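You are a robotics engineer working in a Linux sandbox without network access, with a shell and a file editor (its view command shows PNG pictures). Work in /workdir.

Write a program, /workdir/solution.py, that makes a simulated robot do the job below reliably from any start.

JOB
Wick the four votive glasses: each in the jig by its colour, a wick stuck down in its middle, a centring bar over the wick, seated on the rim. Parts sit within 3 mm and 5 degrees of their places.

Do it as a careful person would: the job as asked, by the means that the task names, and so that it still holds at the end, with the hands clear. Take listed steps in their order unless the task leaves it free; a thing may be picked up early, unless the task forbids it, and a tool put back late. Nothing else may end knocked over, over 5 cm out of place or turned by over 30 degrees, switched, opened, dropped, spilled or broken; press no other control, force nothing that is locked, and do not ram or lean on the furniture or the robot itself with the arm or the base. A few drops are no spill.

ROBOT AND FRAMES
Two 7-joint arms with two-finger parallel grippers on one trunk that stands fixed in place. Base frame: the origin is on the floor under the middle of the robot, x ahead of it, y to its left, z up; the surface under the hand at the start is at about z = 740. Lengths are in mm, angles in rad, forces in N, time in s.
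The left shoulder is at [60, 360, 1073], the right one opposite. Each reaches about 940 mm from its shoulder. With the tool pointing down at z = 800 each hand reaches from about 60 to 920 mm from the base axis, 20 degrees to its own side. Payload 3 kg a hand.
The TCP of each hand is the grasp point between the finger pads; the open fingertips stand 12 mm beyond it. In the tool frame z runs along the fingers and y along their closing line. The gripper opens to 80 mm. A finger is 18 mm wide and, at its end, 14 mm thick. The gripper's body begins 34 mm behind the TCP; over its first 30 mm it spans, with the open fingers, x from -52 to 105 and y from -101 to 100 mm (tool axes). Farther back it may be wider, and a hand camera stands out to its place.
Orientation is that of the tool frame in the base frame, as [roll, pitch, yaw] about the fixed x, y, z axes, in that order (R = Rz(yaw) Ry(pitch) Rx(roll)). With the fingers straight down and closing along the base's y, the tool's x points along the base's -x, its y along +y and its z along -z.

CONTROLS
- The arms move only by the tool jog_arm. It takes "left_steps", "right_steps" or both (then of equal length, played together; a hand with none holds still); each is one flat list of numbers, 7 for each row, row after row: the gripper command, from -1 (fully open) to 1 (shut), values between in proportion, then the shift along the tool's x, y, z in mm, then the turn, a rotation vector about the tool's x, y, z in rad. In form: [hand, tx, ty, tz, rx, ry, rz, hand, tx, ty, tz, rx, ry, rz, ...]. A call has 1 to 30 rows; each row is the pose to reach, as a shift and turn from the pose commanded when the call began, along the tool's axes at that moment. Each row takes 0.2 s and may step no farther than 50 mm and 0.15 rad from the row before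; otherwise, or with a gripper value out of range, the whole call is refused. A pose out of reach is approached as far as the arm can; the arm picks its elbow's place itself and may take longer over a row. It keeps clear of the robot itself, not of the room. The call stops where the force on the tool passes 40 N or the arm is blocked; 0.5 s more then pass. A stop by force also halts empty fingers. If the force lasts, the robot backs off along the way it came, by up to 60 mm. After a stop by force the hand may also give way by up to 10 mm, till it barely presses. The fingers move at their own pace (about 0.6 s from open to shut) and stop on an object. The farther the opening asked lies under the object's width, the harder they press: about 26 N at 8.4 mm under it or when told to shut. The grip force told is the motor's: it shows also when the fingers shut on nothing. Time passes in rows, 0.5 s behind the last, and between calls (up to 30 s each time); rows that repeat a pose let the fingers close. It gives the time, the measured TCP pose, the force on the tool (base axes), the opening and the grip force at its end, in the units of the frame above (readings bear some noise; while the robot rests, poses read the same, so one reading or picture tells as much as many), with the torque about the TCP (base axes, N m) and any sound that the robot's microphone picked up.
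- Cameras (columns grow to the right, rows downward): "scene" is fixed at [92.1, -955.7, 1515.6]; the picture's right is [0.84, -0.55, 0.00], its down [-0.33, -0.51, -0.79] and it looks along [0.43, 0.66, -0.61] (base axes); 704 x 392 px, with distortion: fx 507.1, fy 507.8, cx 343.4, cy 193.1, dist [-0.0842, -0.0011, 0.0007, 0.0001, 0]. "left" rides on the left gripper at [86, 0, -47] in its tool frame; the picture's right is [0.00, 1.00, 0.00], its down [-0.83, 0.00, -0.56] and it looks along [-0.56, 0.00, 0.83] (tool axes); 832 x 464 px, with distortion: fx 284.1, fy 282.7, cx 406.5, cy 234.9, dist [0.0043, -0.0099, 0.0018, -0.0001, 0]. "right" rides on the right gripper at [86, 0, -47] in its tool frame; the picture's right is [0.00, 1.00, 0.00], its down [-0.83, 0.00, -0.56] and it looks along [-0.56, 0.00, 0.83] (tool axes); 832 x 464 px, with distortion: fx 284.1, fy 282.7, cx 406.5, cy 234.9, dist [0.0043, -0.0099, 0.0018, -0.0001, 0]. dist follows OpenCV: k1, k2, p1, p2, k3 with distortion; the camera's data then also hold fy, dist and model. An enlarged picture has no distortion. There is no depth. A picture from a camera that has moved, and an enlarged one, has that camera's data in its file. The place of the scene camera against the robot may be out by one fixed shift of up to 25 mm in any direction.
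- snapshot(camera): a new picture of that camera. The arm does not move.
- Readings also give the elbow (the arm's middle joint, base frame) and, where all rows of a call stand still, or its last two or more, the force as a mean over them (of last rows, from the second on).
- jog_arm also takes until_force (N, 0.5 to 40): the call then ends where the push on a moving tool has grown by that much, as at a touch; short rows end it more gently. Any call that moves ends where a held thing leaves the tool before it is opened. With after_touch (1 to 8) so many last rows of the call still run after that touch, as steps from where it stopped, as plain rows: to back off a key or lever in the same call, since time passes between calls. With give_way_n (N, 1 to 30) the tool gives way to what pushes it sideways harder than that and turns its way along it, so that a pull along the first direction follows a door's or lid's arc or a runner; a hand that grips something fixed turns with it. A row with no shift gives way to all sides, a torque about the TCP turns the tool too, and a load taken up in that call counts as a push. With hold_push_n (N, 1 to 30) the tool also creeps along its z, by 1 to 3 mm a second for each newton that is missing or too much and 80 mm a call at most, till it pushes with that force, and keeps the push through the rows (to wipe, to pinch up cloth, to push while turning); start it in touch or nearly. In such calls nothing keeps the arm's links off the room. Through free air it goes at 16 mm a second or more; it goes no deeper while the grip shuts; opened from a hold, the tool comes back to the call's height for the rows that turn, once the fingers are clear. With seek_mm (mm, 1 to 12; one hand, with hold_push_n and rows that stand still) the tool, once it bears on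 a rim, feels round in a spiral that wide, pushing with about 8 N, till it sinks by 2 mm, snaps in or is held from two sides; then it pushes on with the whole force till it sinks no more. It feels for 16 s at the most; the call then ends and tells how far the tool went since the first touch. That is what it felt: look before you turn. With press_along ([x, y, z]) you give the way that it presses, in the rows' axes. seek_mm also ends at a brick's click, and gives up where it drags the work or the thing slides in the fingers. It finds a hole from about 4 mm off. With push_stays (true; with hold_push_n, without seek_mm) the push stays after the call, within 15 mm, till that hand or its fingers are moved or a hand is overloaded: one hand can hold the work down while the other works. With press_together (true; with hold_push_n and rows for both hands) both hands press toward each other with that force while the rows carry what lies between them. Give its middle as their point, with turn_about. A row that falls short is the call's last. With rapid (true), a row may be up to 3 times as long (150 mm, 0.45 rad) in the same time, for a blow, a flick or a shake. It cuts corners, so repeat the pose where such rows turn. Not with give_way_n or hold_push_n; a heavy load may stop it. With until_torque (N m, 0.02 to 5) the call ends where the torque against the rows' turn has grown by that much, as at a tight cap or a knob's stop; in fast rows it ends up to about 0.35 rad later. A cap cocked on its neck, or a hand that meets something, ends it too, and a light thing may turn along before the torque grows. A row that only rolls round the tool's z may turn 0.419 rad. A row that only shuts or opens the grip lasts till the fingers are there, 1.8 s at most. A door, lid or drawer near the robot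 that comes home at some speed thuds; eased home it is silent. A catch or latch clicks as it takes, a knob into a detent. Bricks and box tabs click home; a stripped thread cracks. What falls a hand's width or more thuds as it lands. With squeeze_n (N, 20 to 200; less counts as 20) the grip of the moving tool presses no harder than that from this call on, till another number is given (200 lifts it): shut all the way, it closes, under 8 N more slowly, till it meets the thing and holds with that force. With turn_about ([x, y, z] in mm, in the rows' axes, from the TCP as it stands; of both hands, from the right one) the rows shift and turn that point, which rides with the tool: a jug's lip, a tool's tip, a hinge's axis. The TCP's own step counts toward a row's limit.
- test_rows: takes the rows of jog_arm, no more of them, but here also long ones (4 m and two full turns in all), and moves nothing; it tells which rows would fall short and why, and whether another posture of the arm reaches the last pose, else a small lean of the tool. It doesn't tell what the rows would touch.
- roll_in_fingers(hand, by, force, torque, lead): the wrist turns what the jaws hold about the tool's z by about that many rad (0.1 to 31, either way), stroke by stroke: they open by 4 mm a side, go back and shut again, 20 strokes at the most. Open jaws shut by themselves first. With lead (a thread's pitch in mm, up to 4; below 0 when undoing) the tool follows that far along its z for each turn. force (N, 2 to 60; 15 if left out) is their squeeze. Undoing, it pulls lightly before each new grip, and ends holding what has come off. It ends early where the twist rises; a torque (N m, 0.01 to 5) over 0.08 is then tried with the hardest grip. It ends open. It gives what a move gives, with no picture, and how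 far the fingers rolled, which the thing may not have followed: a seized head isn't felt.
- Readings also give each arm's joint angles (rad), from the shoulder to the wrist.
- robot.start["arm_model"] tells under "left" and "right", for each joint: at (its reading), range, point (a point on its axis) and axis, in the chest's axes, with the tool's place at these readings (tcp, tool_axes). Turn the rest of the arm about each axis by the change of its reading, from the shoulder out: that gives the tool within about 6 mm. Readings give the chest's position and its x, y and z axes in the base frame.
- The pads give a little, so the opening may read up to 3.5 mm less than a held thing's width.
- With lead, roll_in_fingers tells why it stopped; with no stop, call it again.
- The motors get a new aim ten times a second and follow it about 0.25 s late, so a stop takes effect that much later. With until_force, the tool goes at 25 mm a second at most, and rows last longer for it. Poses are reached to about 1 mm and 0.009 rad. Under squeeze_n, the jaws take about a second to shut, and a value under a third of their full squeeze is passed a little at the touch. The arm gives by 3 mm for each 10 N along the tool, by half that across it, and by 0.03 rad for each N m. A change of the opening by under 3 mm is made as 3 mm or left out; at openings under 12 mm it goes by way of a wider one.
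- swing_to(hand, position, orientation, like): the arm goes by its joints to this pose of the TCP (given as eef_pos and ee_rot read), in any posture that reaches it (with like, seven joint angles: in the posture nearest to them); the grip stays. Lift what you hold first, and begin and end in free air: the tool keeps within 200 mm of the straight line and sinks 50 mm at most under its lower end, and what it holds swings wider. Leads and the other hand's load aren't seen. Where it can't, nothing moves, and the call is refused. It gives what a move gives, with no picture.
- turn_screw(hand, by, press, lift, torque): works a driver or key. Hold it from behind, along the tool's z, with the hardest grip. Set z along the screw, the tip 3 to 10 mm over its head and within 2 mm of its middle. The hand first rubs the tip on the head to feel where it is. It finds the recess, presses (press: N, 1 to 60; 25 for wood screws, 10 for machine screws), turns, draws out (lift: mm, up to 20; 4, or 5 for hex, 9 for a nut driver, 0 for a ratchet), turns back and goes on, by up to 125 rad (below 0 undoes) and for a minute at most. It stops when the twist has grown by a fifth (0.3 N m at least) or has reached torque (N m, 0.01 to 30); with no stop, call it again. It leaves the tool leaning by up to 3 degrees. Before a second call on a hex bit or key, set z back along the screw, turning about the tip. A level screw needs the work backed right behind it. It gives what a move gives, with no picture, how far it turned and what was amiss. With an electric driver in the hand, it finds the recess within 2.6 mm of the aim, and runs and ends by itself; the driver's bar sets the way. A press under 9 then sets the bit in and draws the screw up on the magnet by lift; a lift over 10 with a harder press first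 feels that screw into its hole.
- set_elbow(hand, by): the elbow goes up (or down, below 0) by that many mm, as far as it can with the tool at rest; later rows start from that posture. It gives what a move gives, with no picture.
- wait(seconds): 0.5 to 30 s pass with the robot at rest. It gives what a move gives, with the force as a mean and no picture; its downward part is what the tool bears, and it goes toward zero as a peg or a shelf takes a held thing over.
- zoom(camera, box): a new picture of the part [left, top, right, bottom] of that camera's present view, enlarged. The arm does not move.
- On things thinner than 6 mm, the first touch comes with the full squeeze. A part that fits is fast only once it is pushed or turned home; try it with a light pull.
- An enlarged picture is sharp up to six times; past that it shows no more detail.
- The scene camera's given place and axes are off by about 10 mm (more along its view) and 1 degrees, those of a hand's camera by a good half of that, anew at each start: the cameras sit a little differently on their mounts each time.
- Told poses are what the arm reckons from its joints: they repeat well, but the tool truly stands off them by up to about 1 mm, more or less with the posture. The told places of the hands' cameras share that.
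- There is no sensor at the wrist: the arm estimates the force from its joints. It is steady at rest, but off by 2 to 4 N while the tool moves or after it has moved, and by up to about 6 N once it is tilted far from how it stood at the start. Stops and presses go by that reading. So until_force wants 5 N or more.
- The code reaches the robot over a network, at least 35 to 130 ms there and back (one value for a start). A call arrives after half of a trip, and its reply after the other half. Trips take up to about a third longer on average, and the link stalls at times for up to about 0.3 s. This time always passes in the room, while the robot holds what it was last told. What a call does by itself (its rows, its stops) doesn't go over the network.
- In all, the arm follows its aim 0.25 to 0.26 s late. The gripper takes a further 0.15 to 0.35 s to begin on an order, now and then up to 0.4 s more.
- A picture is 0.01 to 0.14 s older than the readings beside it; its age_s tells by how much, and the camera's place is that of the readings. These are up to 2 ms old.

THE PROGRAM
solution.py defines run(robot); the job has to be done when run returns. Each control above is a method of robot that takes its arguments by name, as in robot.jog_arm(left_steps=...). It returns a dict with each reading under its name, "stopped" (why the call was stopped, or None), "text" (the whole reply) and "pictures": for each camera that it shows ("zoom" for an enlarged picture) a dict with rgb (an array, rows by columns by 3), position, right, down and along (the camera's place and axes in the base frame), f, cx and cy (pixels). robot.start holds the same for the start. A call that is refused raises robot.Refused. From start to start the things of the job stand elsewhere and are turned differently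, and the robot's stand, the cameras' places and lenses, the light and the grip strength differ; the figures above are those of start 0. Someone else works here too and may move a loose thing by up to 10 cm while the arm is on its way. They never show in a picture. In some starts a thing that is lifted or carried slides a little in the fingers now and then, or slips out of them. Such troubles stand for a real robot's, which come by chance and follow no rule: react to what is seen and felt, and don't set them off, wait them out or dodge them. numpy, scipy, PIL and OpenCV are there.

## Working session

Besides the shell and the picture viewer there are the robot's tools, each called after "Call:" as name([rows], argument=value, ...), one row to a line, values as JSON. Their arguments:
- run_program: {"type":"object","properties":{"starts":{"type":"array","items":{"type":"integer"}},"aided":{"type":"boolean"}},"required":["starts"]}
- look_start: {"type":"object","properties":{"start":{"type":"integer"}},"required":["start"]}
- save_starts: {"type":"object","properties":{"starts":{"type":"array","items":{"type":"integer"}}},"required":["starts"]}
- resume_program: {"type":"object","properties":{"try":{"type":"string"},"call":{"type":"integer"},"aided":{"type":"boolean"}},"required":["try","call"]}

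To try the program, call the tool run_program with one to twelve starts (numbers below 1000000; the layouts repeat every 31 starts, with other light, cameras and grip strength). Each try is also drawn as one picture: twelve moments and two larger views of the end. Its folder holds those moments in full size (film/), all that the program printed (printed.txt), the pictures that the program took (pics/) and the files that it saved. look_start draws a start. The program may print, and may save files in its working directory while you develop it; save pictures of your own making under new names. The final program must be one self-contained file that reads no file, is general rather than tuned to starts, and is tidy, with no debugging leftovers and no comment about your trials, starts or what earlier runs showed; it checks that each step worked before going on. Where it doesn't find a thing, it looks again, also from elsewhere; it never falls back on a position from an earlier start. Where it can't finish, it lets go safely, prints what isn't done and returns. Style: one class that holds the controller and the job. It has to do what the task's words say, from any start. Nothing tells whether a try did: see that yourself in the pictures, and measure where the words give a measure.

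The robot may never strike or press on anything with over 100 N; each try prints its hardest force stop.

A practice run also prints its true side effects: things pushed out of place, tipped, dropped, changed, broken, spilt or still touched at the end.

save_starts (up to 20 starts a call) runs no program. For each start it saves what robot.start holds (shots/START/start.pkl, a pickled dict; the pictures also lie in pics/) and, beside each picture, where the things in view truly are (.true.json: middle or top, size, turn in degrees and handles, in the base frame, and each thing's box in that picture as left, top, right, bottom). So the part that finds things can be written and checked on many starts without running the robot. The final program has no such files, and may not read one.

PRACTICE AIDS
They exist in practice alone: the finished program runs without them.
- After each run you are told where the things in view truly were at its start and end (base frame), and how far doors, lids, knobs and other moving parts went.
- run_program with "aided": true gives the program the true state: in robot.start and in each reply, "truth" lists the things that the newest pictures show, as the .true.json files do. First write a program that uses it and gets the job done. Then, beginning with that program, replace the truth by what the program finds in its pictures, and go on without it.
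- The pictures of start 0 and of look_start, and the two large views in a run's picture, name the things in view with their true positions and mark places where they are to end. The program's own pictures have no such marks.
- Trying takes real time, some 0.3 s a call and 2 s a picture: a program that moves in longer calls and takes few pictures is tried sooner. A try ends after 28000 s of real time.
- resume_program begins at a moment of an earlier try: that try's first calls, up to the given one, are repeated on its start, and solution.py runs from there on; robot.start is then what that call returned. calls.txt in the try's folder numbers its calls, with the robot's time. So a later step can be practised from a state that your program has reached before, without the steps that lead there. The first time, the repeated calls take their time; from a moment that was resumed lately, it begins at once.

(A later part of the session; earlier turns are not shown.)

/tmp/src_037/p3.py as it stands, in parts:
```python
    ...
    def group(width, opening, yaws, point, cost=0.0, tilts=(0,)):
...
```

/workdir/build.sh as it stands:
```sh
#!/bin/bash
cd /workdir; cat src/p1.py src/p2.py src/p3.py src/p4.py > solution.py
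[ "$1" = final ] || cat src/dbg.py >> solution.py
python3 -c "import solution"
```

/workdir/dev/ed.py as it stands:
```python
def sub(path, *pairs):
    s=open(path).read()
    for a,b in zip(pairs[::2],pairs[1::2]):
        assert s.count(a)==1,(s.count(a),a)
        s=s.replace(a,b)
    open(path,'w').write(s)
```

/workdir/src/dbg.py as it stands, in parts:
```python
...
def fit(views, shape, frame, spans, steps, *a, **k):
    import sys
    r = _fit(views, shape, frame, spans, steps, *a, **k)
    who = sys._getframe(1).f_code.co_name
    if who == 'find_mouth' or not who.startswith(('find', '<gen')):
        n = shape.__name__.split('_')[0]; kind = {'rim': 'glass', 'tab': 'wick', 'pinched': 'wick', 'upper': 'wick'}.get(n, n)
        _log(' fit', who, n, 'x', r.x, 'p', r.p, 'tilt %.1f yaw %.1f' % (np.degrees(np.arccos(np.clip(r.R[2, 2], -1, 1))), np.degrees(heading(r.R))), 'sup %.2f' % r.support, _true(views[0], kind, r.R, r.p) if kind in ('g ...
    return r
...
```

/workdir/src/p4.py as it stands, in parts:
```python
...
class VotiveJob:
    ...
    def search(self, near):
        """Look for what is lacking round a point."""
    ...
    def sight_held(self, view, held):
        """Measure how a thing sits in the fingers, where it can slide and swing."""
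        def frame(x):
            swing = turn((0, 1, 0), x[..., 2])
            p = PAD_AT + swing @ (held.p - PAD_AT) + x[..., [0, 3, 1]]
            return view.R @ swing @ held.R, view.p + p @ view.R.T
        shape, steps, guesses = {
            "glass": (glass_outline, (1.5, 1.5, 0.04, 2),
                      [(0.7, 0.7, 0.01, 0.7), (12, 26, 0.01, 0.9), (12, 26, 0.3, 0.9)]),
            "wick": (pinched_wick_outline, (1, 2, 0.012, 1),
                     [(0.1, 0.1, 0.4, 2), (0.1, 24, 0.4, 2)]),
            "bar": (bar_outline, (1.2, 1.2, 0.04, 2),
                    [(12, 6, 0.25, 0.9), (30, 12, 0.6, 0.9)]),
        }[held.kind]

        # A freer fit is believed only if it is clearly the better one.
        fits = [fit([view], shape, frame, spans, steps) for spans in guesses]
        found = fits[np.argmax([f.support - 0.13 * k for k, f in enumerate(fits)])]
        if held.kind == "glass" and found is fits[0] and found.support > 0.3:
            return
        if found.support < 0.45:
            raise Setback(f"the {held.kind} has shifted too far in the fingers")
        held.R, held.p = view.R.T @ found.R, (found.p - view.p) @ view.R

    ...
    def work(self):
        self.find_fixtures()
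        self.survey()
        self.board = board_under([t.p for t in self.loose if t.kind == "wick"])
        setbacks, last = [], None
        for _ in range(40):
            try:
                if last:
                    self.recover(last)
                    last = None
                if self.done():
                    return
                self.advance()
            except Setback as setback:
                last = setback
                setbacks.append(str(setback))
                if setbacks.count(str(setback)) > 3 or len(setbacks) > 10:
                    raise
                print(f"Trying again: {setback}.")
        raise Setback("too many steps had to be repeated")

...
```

```bash
cd /workdir && cat src/dbg.py; ls runs | tail -14; cat runs/044_start1058/printed.txt | head -80
```

```text
# ---- development wrapper (not part of the final program)
import pickle as _pk, time as _time, traceback as _tb
np.set_printoptions(precision=2, suppress=True, linewidth=250)
_S = Record(log=None, calls=0, t=0, views=[], job=None, truth=None, t0=_time.time(), limit=17000)
def _log(*a):
    print(f"[{_S.calls} {_S.t:.1f}s r{_time.time() - _S.t0:.0f}]", *a, file=_S.log, flush=True)
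class _Proxy:
    def __init__(s, r): s._r = r; s.start = r.start; s.Refused = r.Refused
    def __getattr__(s, n):
        def f(**kw):
            _S.calls += 1
            if _time.time() - _S.t0 > _S.limit: raise KeyboardInterrupt('real-time guard')
            r = getattr(s._r, n)(**kw)
            _S.t = r.get('time_s', _S.t)
            if n in ('snapshot', 'zoom'): _S.truth = r.get('truth')
            else:
                x = [l for l in r['text'].split('\n') if not l.startswith(('left_', 'right_', 'chest', 'time', 'right joints', 'left joints'))]
                h = kw.get('hand') or ('left' if 'left_steps' in kw else 'right')
                o = {k: v for k, v in kw.items() if not k.endswith(('steps', 'along'))}
                _log('  jog', h, len(kw.get(h + '_steps', [])) // 7, o or '', r.get(h + '_eef_pos'), 'F', r.get(h + '_contact_force'), 'w', r.get(h + '_gripper_width'), r.get(h + '_gripper_force'), 'q', np.array(r.get(h + '_joint angles')), *[('TOUCH' if 'as much as was asked' in l else 'MSG ' + l) for l in x])
            return r
        return f
_mv = make_view
def make_view(picture, camera, opening):
    v = _mv(picture, camera, opening); v.n = _S.calls
    _S.views.append(dict(n=_S.calls, pic={k: x for k, x in picture.items() if k != 'rgb'}, offset=camera.offset, mount=camera.mount.copy(), table=getattr(camera, 'table', None), opening=opening, truth=_S.truth,
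        hand=[h for h in HANDS if _S.job.arms[h].camera is camera][0], held={h: a.held and dict(vars(a.held)) for h, a in _S.job.arms.items()}))
    v.truth = _S.truth
    return v
def _true(v, kind, R, p):
    T = [t for t in (getattr(v, 'truth', None) or []) if kind in t['name']]
    if not T: return ''
    c = p + R[:, 2] * {'glass': 31, 'wick': 46, 'bar': 8}[kind]
    t = min(T, key=lambda t: np.linalg.norm(c - t['centre']))
    return f"ERR {c - t['centre']} truetilt {t['tilt']}" + (f" dyaw {np.degrees(wrap(heading(R) - np.radians(t['yaw']), np.pi)):.1f}" if kind == 'bar' else '')
_fit = fit
def fit(views, shape, frame, spans, steps, *a, **k):
    import sys
    r = _fit(views, shape, frame, spans, steps, *a, **k)
    who = sys._getframe(1).f_code.co_name
    if who == 'find_mouth' or not who.startswith(('find', '<gen')):
        n = shape.__name__.split('_')[0]; kind = {'rim': 'glass', 'tab': 'wick', 'pinched': 'wick', 'upper': 'wick'}.get(n, n)
        _log(' fit', who, n, 'x', r.x, 'p', r.p, 'tilt %.1f yaw %.1f' % (np.degrees(np.arccos(np.clip(r.R[2, 2], -1, 1))), np.degrees(heading(r.R))), 'sup %.2f' % r.support, _true(views[0], kind, r.R, r.p) if kind in ('glass', 'wick', 'bar') else '')
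    return r
_fsg = find_stray_glass
def find_stray_glass(views, colour):
    t0 = _time.process_time(); g = _fsg(views, colour)
    T = [t for v in views for t in (v.truth or []) if colour in t['name']]
    _log('STRAY', colour, [v.n for v in views], g and (g.p + 31 * g.R[:, 2], 'tilt %.0f' % np.degrees(np.arccos(g.R[2, 2]))), 'true', T and (T[-1]['centre'], T[-1]['tilt']), 'cpu %.1f' % (_time.process_time() - t0)); return g
_cal = calibrate
def calibrate(s):
    r = _cal(s); m = s[0][0].camera.mount
    _log('calib', [round(float(j.support), 2) for _, j in s], m[:3], np.degrees(m[3:]), 'jig', r.p, '%.2f' % np.degrees(heading(r.R)), 'sup %.2f' % r.support); return r
def _d(x):
    if isinstance(x, Record): return f"{getattr(x, 'colour', '') or ''}{getattr(x, 'kind', '')}{getattr(x, 'p', '')}" if not hasattr(x, 'image') else 'view'
    if isinstance(x, (list, tuple)): return '[' + ' '.join(map(_d, x)) + ']'
    return str(x)
def _wrap(n):
    f = getattr(VotiveJob, n)
    def g(self, *a, **k):
        _log('>', n, *map(_d, a))
        try: r = f(self, *a, **k)
        except Setback as e:
            if not hasattr(e, 'seen'): _log('SETBACK', n, e); e.seen = 1
            raise
        if n == 'survey': _log('found', *[f"{_d(t)}{'' if t.R[2,2]>.9 else 'LYING'}{getattr(t,'merit',0):.2f}" for t in sorted(self.loose, key=lambda t: t.kind)])
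        if n == 'pick': _log('picked', self.pose(a[0]), 'held', self.arms[a[0]].held.p, 'w', self.width(a[0]))
        return r
    setattr(VotiveJob, n, g)
for _n in 'survey search pick pick_again set_aside seat_glass stick_wick lay_bar recover let_go inspect find_mouth search_jig'.split():
    if hasattr(VotiveJob, _n): _wrap(_n)
_trk = VotiveJob.track
def _track(self, hand, asked):
    R, p = self.measured(hand)
    _S.inno.append(np.r_[_S.calls, p - asked[:3], Rotation.from_matrix(R @ tool_axes(asked).T).as_rotvec(), bool(self.reading['stopped']), posture(self.arms[hand], asked[None]).roll[0] - self.reading[hand + '_joint angles'][6], posture(self.arms[hand], asked[None]).spare[0]])
    _trk(self, hand, asked)
VotiveJob.track = _track
_MODE = 'dry'
_SPARED, _WHICH, _DROPS = 0, ('bar',), 4
def _practice(robot):
    # practice with aid: wicks go back to the table, since a wick in a glass makes the simulator crawl
    _S.limit = 4000; _S.variant = int(robot.start['left_eef_pos'][0] * 10) % 4; _S.once = set()
    _bg, _down, _lay, _aim = VotiveJob.best_grasp, VotiveJob.set_wick_down, VotiveJob.lay_bar, VotiveJob.aim
    def first(k):
        if k in _S.once: return False
        _S.once.add(k); return True
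    def dry(s, h, pocket):
        s.add_move(h, raised(s.pose(h), 66), 14.0); s.go(h)
        s.set_aside(h); s.loose[-1].used = True
        pocket.parts['wick'] = Record(kind='ghost', colour=None, R=np.eye(3), p=pocket.parts['glass'].p + GLASS_FLOOR * UP)
        pocket.stage += 1
    VotiveJob.best_grasp = lambda s, h, t, *a: None if getattr(t, 'used', 0) else _bg(s, h, t, *a)
    if _MODE == 'drop2' and abs(robot.start['left_eef_pos'][0] - _SPARED) > 0.5:   # wicks or bars are let fall on their way
        rng = np.random.default_rng(int(robot.start['left_eef_pos'][0] * 10)); _go, _adv = VotiveJob.go, VotiveJob.advance
        which = _WHICH[_S.variant % len(_WHICH)]; _S.limit = 1300; _S.drops = 0
        def go(s, h, *a, **k):
            arm = s.arms[h]
            if arm.held and arm.held.kind == which and arm.held.width < 20 and (('until_force' in k and arm.p[2] > 850) if _S.drops == 0 else not k) and len(arm.rows) > 5 and _S.drops <= sum(p.stage > 1 + (which == 'bar') for p in s.pockets) and _S.drops < _DROPS:
                _S.drops += 1
                n = int(rng.integers(4, min(len(arm.rows) - 1, 11))); arm.rows = [r.copy() for r in arm.rows[:n + 3]]
                for r in arm.rows[n:]: r[6] = 40
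                arm.held, arm.opening = None, 40; _log('DROP', which, n, arm.rows[n][:3])
                try: _go(s, h)
                except Setback: pass
                s.ask('wait', seconds=1); s.add_move(h, raised(s.pose(h), 90), 45.0); _go(s, h); s.look(h)
                _log('LANDED', *[f"{t['centre']} tilt {t['tilt']};" for t in _S.truth if which in t['name']])
                raise Setback(f'dropped {which} {_S.drops}', arm.p)
            return _go(s, h, *a, **k)
        def adv(s):
            if min(k.stage for k in s.pockets) == 1 and which == 'bar':
                for k in s.pockets: k.stage = 2; k.parts['wick'] = Record(kind='ghost', colour=None, R=np.eye(3), p=k.parts['glass'].p + GLASS_FLOOR * UP)
            if min(k.stage for k in s.pockets) == 2 and which == 'wick':
                for k in s.pockets: k.stage = 3
            if not s.done(): _adv(s)
        VotiveJob.go, VotiveJob.advance = go, adv
    if _MODE in ('dry', 'drop2'):
        VotiveJob.set_wick_down = dry
    if _MODE == 'drop':   # glasses only; each is let fall once on its way
        rng = np.random.default_rng(int(robot.start['left_eef_pos'][0] * 10)); _go, _adv = VotiveJob.go, VotiveJob.advance
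        def go(s, h, *a, **k):
            arm = s.arms[h]
            if robot.start['time_s'] < 1 and arm.held and not k and len(arm.rows) > 5 and first(arm.held.colour):
                n = int(rng.integers(3, min(len(arm.rows) - 1, 9))); arm.rows = [r.copy() for r in arm.rows[:n + 3]]
                for r in arm.rows[n:]: r[6] = 66
                c = arm.held.colour; arm.held, arm.opening = None, 66; _log('DROP', n)
                try: _go(s, h)
                except Setback: pass
                raise Setback(f'dropped {c}', arm.p)
            return _go(s, h, *a, **k)
        def adv(s):
            for k in s.pockets: k.stage = 3 * (k.stage > 0)
            if not s.done(): _adv(s)
        VotiveJob.go, VotiveJob.advance = go, adv
    if _MODE == 'semi':   # one real wick and its bar only
        def down(s, h, pocket):
            if _S.variant == 0 and first('w'):
                _log('OFFSET wick'); s.add_move(h, s.pose(h) + (5, 3, 0, 0, 0, 0)); s.go(h)
            _down(s, h, pocket)
            if pocket.stage == 2:
                for k in s.pockets: k.stage = 2 if k is pocket else 3
        def aim(s, h, spot, *a):
            if _S.variant == 1 and s.arms[h].held.kind == 'bar' and first('b'):
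                _log('OFFSET bar'); spot = spot + (3.2, 0, 0)
            return _aim(s, h, spot, *a)
        VotiveJob.set_wick_down, VotiveJob.aim, VotiveJob.inspect = down, aim, lambda s: None
def run(robot):
    if 'truth' in robot.start: _practice(robot)
    _S.log = open('log.txt', 'w'); _S.inno = []; t0 = _time.time(); c0 = _time.process_time(); _log('clock', _time.strftime('%H:%M:%S'))
    try:
        _S.job = VotiveJob(_Proxy(robot)); _S.job.run()
    except Exception:
        _log(_tb.format_exc()); raise
    finally:
        j = _S.job
        _log('END', sum(len(k.parts) for k in j.pockets), 'real %.0f cpu %.0f' % (_time.time() - t0, _time.process_time() - c0))
        _pk.dump(dict(views=_S.views, inno=np.array(_S.inno), jig=j.jig and (j.jig.R, j.jig.p), leaflet=j.leaflet and (j.leaflet.R, j.leaflet.p), mounts={h: a.camera.mount for h, a in j.arms.items()}, tables={h: getattr(a.camera, 'table', None) for h, a in j.arms.items()},
                 parts=[{n: (t.R, t.p) for n, t in k.parts.items()} for k in j.pockets]), open('dbg.pkl', 'wb'))
037_start491
037_start492
044_start1002
044_start1021
044_start1029
044_start1030
044_start1037
044_start1058
044_start1072
044_start1100
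044_start1107
044_start1116
044_start1119
044_start486
Trying again: a glass slipped out of the fingers.
Trying again: a glass is no longer where it was seen.
Not done: yellow wick stuck down, blue wick stuck down, pink wick stuck down, green wick stuck down.
```

```bash
cd /workdir && grep -v "  jog" runs/044_start1058/log.txt | grep -n -E "wick|pinched|SETBACK" | head -60 | cut -c1-220; grep -h "pinched" runs/044_*/log.txt | awk '{print}' | wc -l
```

```text
37:[45 81.7s r138] found bar[ 511.42 -404.05  740.  ]2.58 bar[ 603.04 -447.12  740.  ]2.15 bar[ 792.03 -457.33  740.  ]1.43 bar[ 644.77 -410.99  740.  ]1.20 pinkglass[545.44  60.86 740.  ]1.54 yellowglass[825.07  -6.52 7
42:[52 99.0s r158] SETBACK seat_glass a glass slipped out of the fingers
49:[69 131.2s r213] found bar[ 511.42 -404.05  740.  ]2.58 bar[ 603.04 -447.12  740.  ]2.15 bar[ 792.03 -457.33  740.  ]1.43 bar[ 644.77 -410.99  740.  ]1.20 yellowglass[825.07  -6.52 740.  ]1.52 greenglass[704.83 182.52
73:[102 190.0s r295] SETBACK pick a glass is no longer where it was seen
78:[117 217.0s r339] found bar[ 511.42 -404.05  740.  ]2.58 bar[ 603.04 -447.12  740.  ]2.15 bar[ 792.03 -457.33  740.  ]1.43 bar[ 644.77 -410.99  740.  ]1.20 yellowglass[825.07  -6.52 740.  ]1.52 greenglass[704.83 182.5
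109:[163 296.2s r462] > stick_wick [yellow blue pink green]
110:[163 296.2s r462] > pick right wick[ 753.74 -332.9   744.  ]
111:[166 301.1s r469]  fit as_seen wick x [0.31 0.28] p [ 754.05 -332.62  744.  ] tilt 0.0 yaw 0.0 sup 0.84 ERR [0.05 0.38 0.  ] truetilt 0
114:[170 308.0s r482]  fit sight_held pinched x [-0.   -0.01 -0.    0.07] p [670.52 -27.97 830.46] tilt 0.1 yaw 50.2 sup 0.67 ERR [-0.59  0.01  0.46] truetilt 0
115:[170 308.0s r482]  fit sight_held pinched x [ 0.02 -8.64  0.09  0.07] p [666.4  -32.88 839.38] tilt 4.9 yaw 50.1 sup 0.82 ERR [-2.16 -1.86  9.22] truetilt 0
118:[177 319.2s r500] > stick_wick [yellow blue pink]
119:[177 319.2s r500] > pick right wick[ 808.23 -339.2   744.  ]
120:[180 323.1s r505]  fit as_seen wick x [-0.76 -0.56] p [ 807.47 -339.76  744.  ] tilt 0.0 yaw 0.0 sup 0.83 ERR [0.47 0.24 0.  ] truetilt 0
123:[184 329.4s r515]  fit sight_held pinched x [ 0.   -0.   -0.    0.37] p [ 671.28 -109.98  830.26] tilt 0.4 yaw 40.1 sup 0.63 ERR [0.07 0.81 0.26] truetilt 0
124:[184 329.4s r516]  fit sight_held pinched x [ 0.   -6.55  0.07  0.07] p [ 667.49 -113.57  836.93] tilt 3.6 yaw 40.1 sup 0.71 ERR [-1.27 -0.7   6.83] truetilt 0
127:[191 340.9s r535] > stick_wick [yellow blue]
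128:[191 340.9s r535] > pick right wick[ 860.89 -346.58  744.  ]
129:[194 344.8s r540]  fit as_seen wick x [-0.12 -1.47] p [ 860.77 -348.05  744.  ] tilt 0.0 yaw 0.0 sup 0.82 ERR [-0.23 -0.05  0.  ] truetilt 0
132:[198 350.7s r552]  fit sight_held pinched x [ 0.01 -0.01 -0.01  0.2 ] p [ 670.42 -194.68  829.91] tilt 0.2 yaw 29.8 sup 0.65 ERR [-0.78  0.29 -0.1 ] truetilt 0
133:[198 350.7s r552]  fit sight_held pinched x [ 0.01 -7.86  0.08  0.07] p [ 664.75 -198.07  837.88] tilt 4.4 yaw 29.8 sup 0.76 ERR [-3.23 -1.25  7.74] truetilt 0
136:[205 362.0s r569] > stick_wick [yellow]
137:[205 362.0s r569] > pick right wick[ 914.51 -354.24  744.  ]
138:[208 365.9s r575]  fit as_seen wick x [ 0.5 -1.7] p [ 915.01 -355.94  744.  ] tilt 0.0 yaw 0.0 sup 0.86 ERR [1.01 0.06 0.  ] truetilt 0
141:[212 372.3s r588]  fit sight_held pinched x [-0.01 -0.   -0.    0.18] p [ 670.16 -278.6   830.47] tilt 0.2 yaw 40.2 sup 0.74 ERR [ 0.04  0.34 -0.53] truetilt 0
142:[212 372.3s r588]  fit sight_held pinched x [ 0.   -5.65  0.05  0.06] p [ 665.49 -282.7   835.81] tilt 2.9 yaw 40.2 sup 0.72 ERR [-2.72 -2.15  4.75] truetilt 0
96
```

```bash
cd /workdir && for s in 1058 1030; do grep -v "  jog" runs/044_start$s/log.txt | grep -B7 -A4 "no longer" | cut -c1-220; echo; done
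```

```text
[95 173.2s r277] > seat_glass [yellow blue green]
[95 173.2s r277] > pick right blueglass[453.25   6.15 740.  ]
[102 190.0s r295]  fit as_seen glass x [-0.26 -2.98] p [453.     3.18 740.  ] tilt 0.0 yaw -60.1 sup 0.11 ERR [-37.    40.18   0.  ] truetilt 0
[102 190.0s r295]  fit as_seen glass x [ 0.42 -2.4 ] p [453.67   3.75 738.  ] tilt 0.0 yaw -60.1 sup 0.12 ERR [-36.33  40.75  -2.  ] truetilt 0
[102 190.0s r295]  fit as_seen glass x [-0.01 -2.76] p [453.25   3.39 739.  ] tilt 0.0 yaw -60.1 sup 0.10 ERR [-36.75  40.39  -1.  ] truetilt 0
[102 190.0s r295]  fit as_seen glass x [-2.83 -5.2 ] p [450.42   0.96 741.  ] tilt 0.0 yaw -60.1 sup 0.11 ERR [-39.58  37.96   1.  ] truetilt 0
[102 190.0s r295]  fit as_seen glass x [6.25 2.64] p [459.5    8.79 742.  ] tilt 0.0 yaw -60.1 sup 0.11 ERR [-30.5   45.79   2.  ] truetilt 0
[102 190.0s r295] SETBACK pick a glass is no longer where it was seen
[102 190.0s r295] > recover a glass is no longer where it was seen
[103 192.2s r297] > search [453.25   6.15 740.  ]
[117 217.0s r339] STRAY blue [109, 112, 117] (array([489.79, -36.63, 770.44]), 'tilt 0') true ([490.0, -37.0, 771.0], 0) cpu 6.8
[117 217.0s r339] > survey
[117 217.0s r339] found bar[ 511.42 -404.05  740.  ]2.58 bar[ 603.04 -447.12  740.  ]2.15 bar[ 792.03 -457.33  740.  ]1.43 bar[ 644.77 -410.99  740.  ]1.20 yellowglass[825.07  -6.52 740.  ]1.52 greenglass[704.83 182.52 7

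[47 78.2s r137] > seat_glass [yellow blue pink green]
[47 78.2s r137] > pick left pinkglass[527.58  67.78 740.  ]
[51 89.0s r149]  fit as_seen glass x [ 4.45 -2.23] p [532.04  65.54 740.  ] tilt 0.0 yaw 0.0 sup 0.10 ERR [-60.96 -53.46   0.  ] truetilt 0
[51 89.0s r149]  fit as_seen glass x [ 5.41 -4.37] p [533.    63.41 738.  ] tilt 0.0 yaw 0.0 sup 0.11 ERR [-60.   -55.59  -2.  ] truetilt 0
[51 89.0s r149]  fit as_seen glass x [ 4.27 -3.93] p [531.85  63.85 739.  ] tilt 0.0 yaw 0.0 sup 0.10 ERR [-61.15 -55.15  -1.  ] truetilt 0
[51 89.0s r149]  fit as_seen glass x [ 4.4  -0.99] p [531.98  66.78 741.  ] tilt 0.0 yaw 0.0 sup 0.09 ERR [-61.02 -52.22   1.  ] truetilt 0
[51 89.0s r149]  fit as_seen glass x [3.91 0.18] p [531.5   67.95 742.  ] tilt 0.0 yaw 0.0 sup 0.11 ERR [-61.5  -51.05   2.  ] truetilt 0
[51 89.0s r149] SETBACK pick a glass is no longer where it was seen
[51 89.0s r149] > recover a glass is no longer where it was seen
[52 90.4s r150] > search [527.58  67.78 740.  ]
[61 102.5s r174] STRAY pink [55, 58, 61] (array([592.85, 120.18, 770.89]), 'tilt 0') true ([593.0, 119.0, 771.0], 0) cpu 7.1
[61 102.5s r174] > survey
[61 102.5s r174] found bar[ 583.79 -533.03  740.  ]2.26 bar[ 627.16 -630.51  740.  ]1.83 bar[ 634.3  -708.83  740.  ]1.83 bar[ 897.63 -569.56  740.  ]1.14 yellowglass[710.5   36.81 740.  ]1.59 blueglass[546.14 240.04 740
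```

```bash
cd /workdir && cat > dev/t_pinch.py <<'E'
import glob,re,numpy as np
rows=[]
for f in sorted(glob.glob('runs/0[2-4]*_start*/log.txt')):
    L=[l for l in open(f) if 'sight_held pinched' in l]
    for a,b in zip(L[::2],L[1::2]):
        def P(l):
            x=np.array(re.search(r' x \[([^\]]*)\]',l).group(1).split(),float); s=float(re.search(r'sup (\S+)',l).group(1)); return x,s
        (xa,sa),(xb,sb)=P(a),P(b)
        if len(xa)==4: rows.append((sb-sa,xb[1],xb[2],xa[2],sa,f.split('/')[1]))
rows.sort(reverse=True)
for r in rows[:15]: print(r)
A=np.array([r[:5] for r in rows]); print(len(A)); print(np.percentile(A,[0,1,5,50,95,99,100],axis=0))
E
python3 dev/t_pinch.py
```

```text
(0.1499999999999999, np.float64(-8.64), np.float64(0.09), np.float64(-0.0), 0.67, '044_start1058')
(0.10999999999999999, np.float64(-7.86), np.float64(0.08), np.float64(-0.01), 0.65, '044_start1058')
(0.10000000000000009, np.float64(-6.94), np.float64(0.06), np.float64(-0.0), 0.71, '030_start442')
(0.09999999999999998, np.float64(-4.22), np.float64(0.05), np.float64(0.02), 0.62, '044_start1002')
(0.09000000000000008, np.float64(-4.73), np.float64(0.05), np.float64(-0.01), 0.72, '021_start420')
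(0.08999999999999997, np.float64(-4.11), np.float64(0.04), np.float64(-0.01), 0.76, '044_start1100')
(0.07999999999999996, np.float64(-6.55), np.float64(0.07), np.float64(-0.0), 0.63, '044_start1058')
(0.07999999999999996, np.float64(-6.62), np.float64(0.06), np.float64(-0.01), 0.8, '044_start1029')
(0.07000000000000006, np.float64(-3.04), np.float64(0.03), np.float64(-0.0), 0.73, '031_start506')
(0.06999999999999995, np.float64(-2.91), np.float64(0.02), np.float64(-0.01), 0.76, '033_start508')
(0.06999999999999995, np.float64(-3.71), np.float64(0.04), np.float64(-0.0), 0.76, '033_start508')
(0.06999999999999995, np.float64(-6.51), np.float64(0.06), np.float64(-0.01), 0.79, '021_start416')
(0.06000000000000005, np.float64(8.12), np.float64(-0.08), np.float64(0.0), 0.83, '031_start505')
(0.06000000000000005, np.float64(6.39), np.float64(-0.07), np.float64(-0.01), 0.84, '044_start1107')
(0.06000000000000005, np.float64(2.4), np.float64(-0.02), np.float64(0.02), 0.72, '031_start501')
247
[[-0.07   -8.64   -0.08   -0.03    0.62  ]
 [-0.0454 -7.9408 -0.0654 -0.02    0.6392]
 [-0.03   -6.538  -0.047  -0.01    0.713 ]
 [ 0.01   -1.39    0.01    0.      0.81  ]
 [ 0.06    4.236   0.06    0.01    0.86  ]
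 [ 0.1     6.66    0.08    0.02    0.9   ]
 [ 0.15    8.12    0.09    0.02    0.9   ]]
```

```bash
cd /workdir && cat dev/ed.py | head -20; python3 - <<'E'
import sys; sys.path.insert(0,'dev')
from ed import sub
sub('src/p4.py','''        # A freer fit is believed only if it is clearly the better one.
        fits = [fit([view], shape, frame, spans, steps) for spans in guesses]
        found = fits[np.argmax([f.support - 0.13 * k for k, f in enumerate(fits)])]
''','''        # A freer fit has to be clearly the better one, the more so if it has the thing slide up.
        fits = [fit([view], shape, frame, spans, steps) for spans in guesses]
        found = fits[np.argmax([f.support - k * (0.13 if f.x[1] > -3 else 0.3)
                                for k, f in enumerate(fits)])]
''')
sub('src/p4.py','''        except Setback as setback:
            print(f"Giving up: {setback}.")
''','''        except (Setback, ValueError, cv2.error) as trouble:
            print(f"Giving up: {trouble}.")
''')
E
./build.sh; cat > dev/t_held.py <<'E'
import glob,re,numpy as np
for kind,n in (('glass',3),('bar',2)):
  ch=0; tot=0
  for f in sorted(glob.glob('runs/0[3-4]*_start*/log.txt')):
    L=[l for l in open(f) if 'sight_held '+kind in l]
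    for i in range(0,len(L)-n+1,n):
        def P(l):
            x=np.array(re.search(r' x \[([^\]]*)\]',l).group(1).split(),float); s=float(re.search(r'sup (\S+)',l).group(1)); return x,s
        F=[P(l) for l in L[i:i+n]]
        a=np.argmax([s-.13*k for k,(x,s) in enumerate(F)]); b=np.argmax([s-k*(.13 if x[1]>-3 else .3) for k,(x,s) in enumerate(F)])
        tot+=1
        if a or b: print(kind,f.split('/')[1],a,b,[(x.tolist(),s) for x,s in F], L[i+a].split('sup')[1].strip())
  print(kind,tot)
E
python3 dev/t_held.py | cut -c1-260
```

```text
def sub(path, *pairs):
    s=open(path).read()
    for a,b in zip(pairs[::2],pairs[1::2]):
        assert s.count(a)==1,(s.count(a),a)
        s=s.replace(a,b)
    open(path,'w').write(s)
glass 034_start450 1 1 [([0.59, -0.97, -0.04, 0.28], 0.7), ([-0.55, -0.93, 0.0, 0.24], 0.87), ([-0.54, -0.93, 0.0, 0.24], 0.87)] 0.87 ERR [-1.05  0.9  -0.23] truetilt 0
glass 034_start453 1 1 [([0.6, 0.44, 0.04, 0.03], 0.77), ([1.68, 0.5, 0.0, 0.07], 0.94), ([1.68, 0.5, 0.0, 0.07], 0.94)] 0.94 ERR [-3.54 -1.1  -0.47] truetilt 0
glass 037_start492 1 1 [([0.36, -0.02, 0.0, 0.27], 0.51), ([1.98, -0.52, -0.05, 0.25], 0.74), ([1.98, -0.54, -0.05, 0.24], 0.74)] 0.74 ERR [-0.39  1.04 -0.66] truetilt 0
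glass 334
bar 222
```

```bash
cd /workdir && ./build.sh final && awk 'length>100' solution.py | wc -l && wc -l solution.py && (python3 -m pyflakes solution.py 2>&1 | head) ; grep -n -E "open\(|pickle|truth|_log" solution.py; rm -rf /tmp/src_045; cp -r src /tmp/src_045; cp solution.py /tmp/solution_045.py; md5sum solution.py
```

```text
0
1673 solution.py
python3.13: No module named pyflakes
904c27cbb3cc54a70343b6ccf85be6d3  solution.py
```

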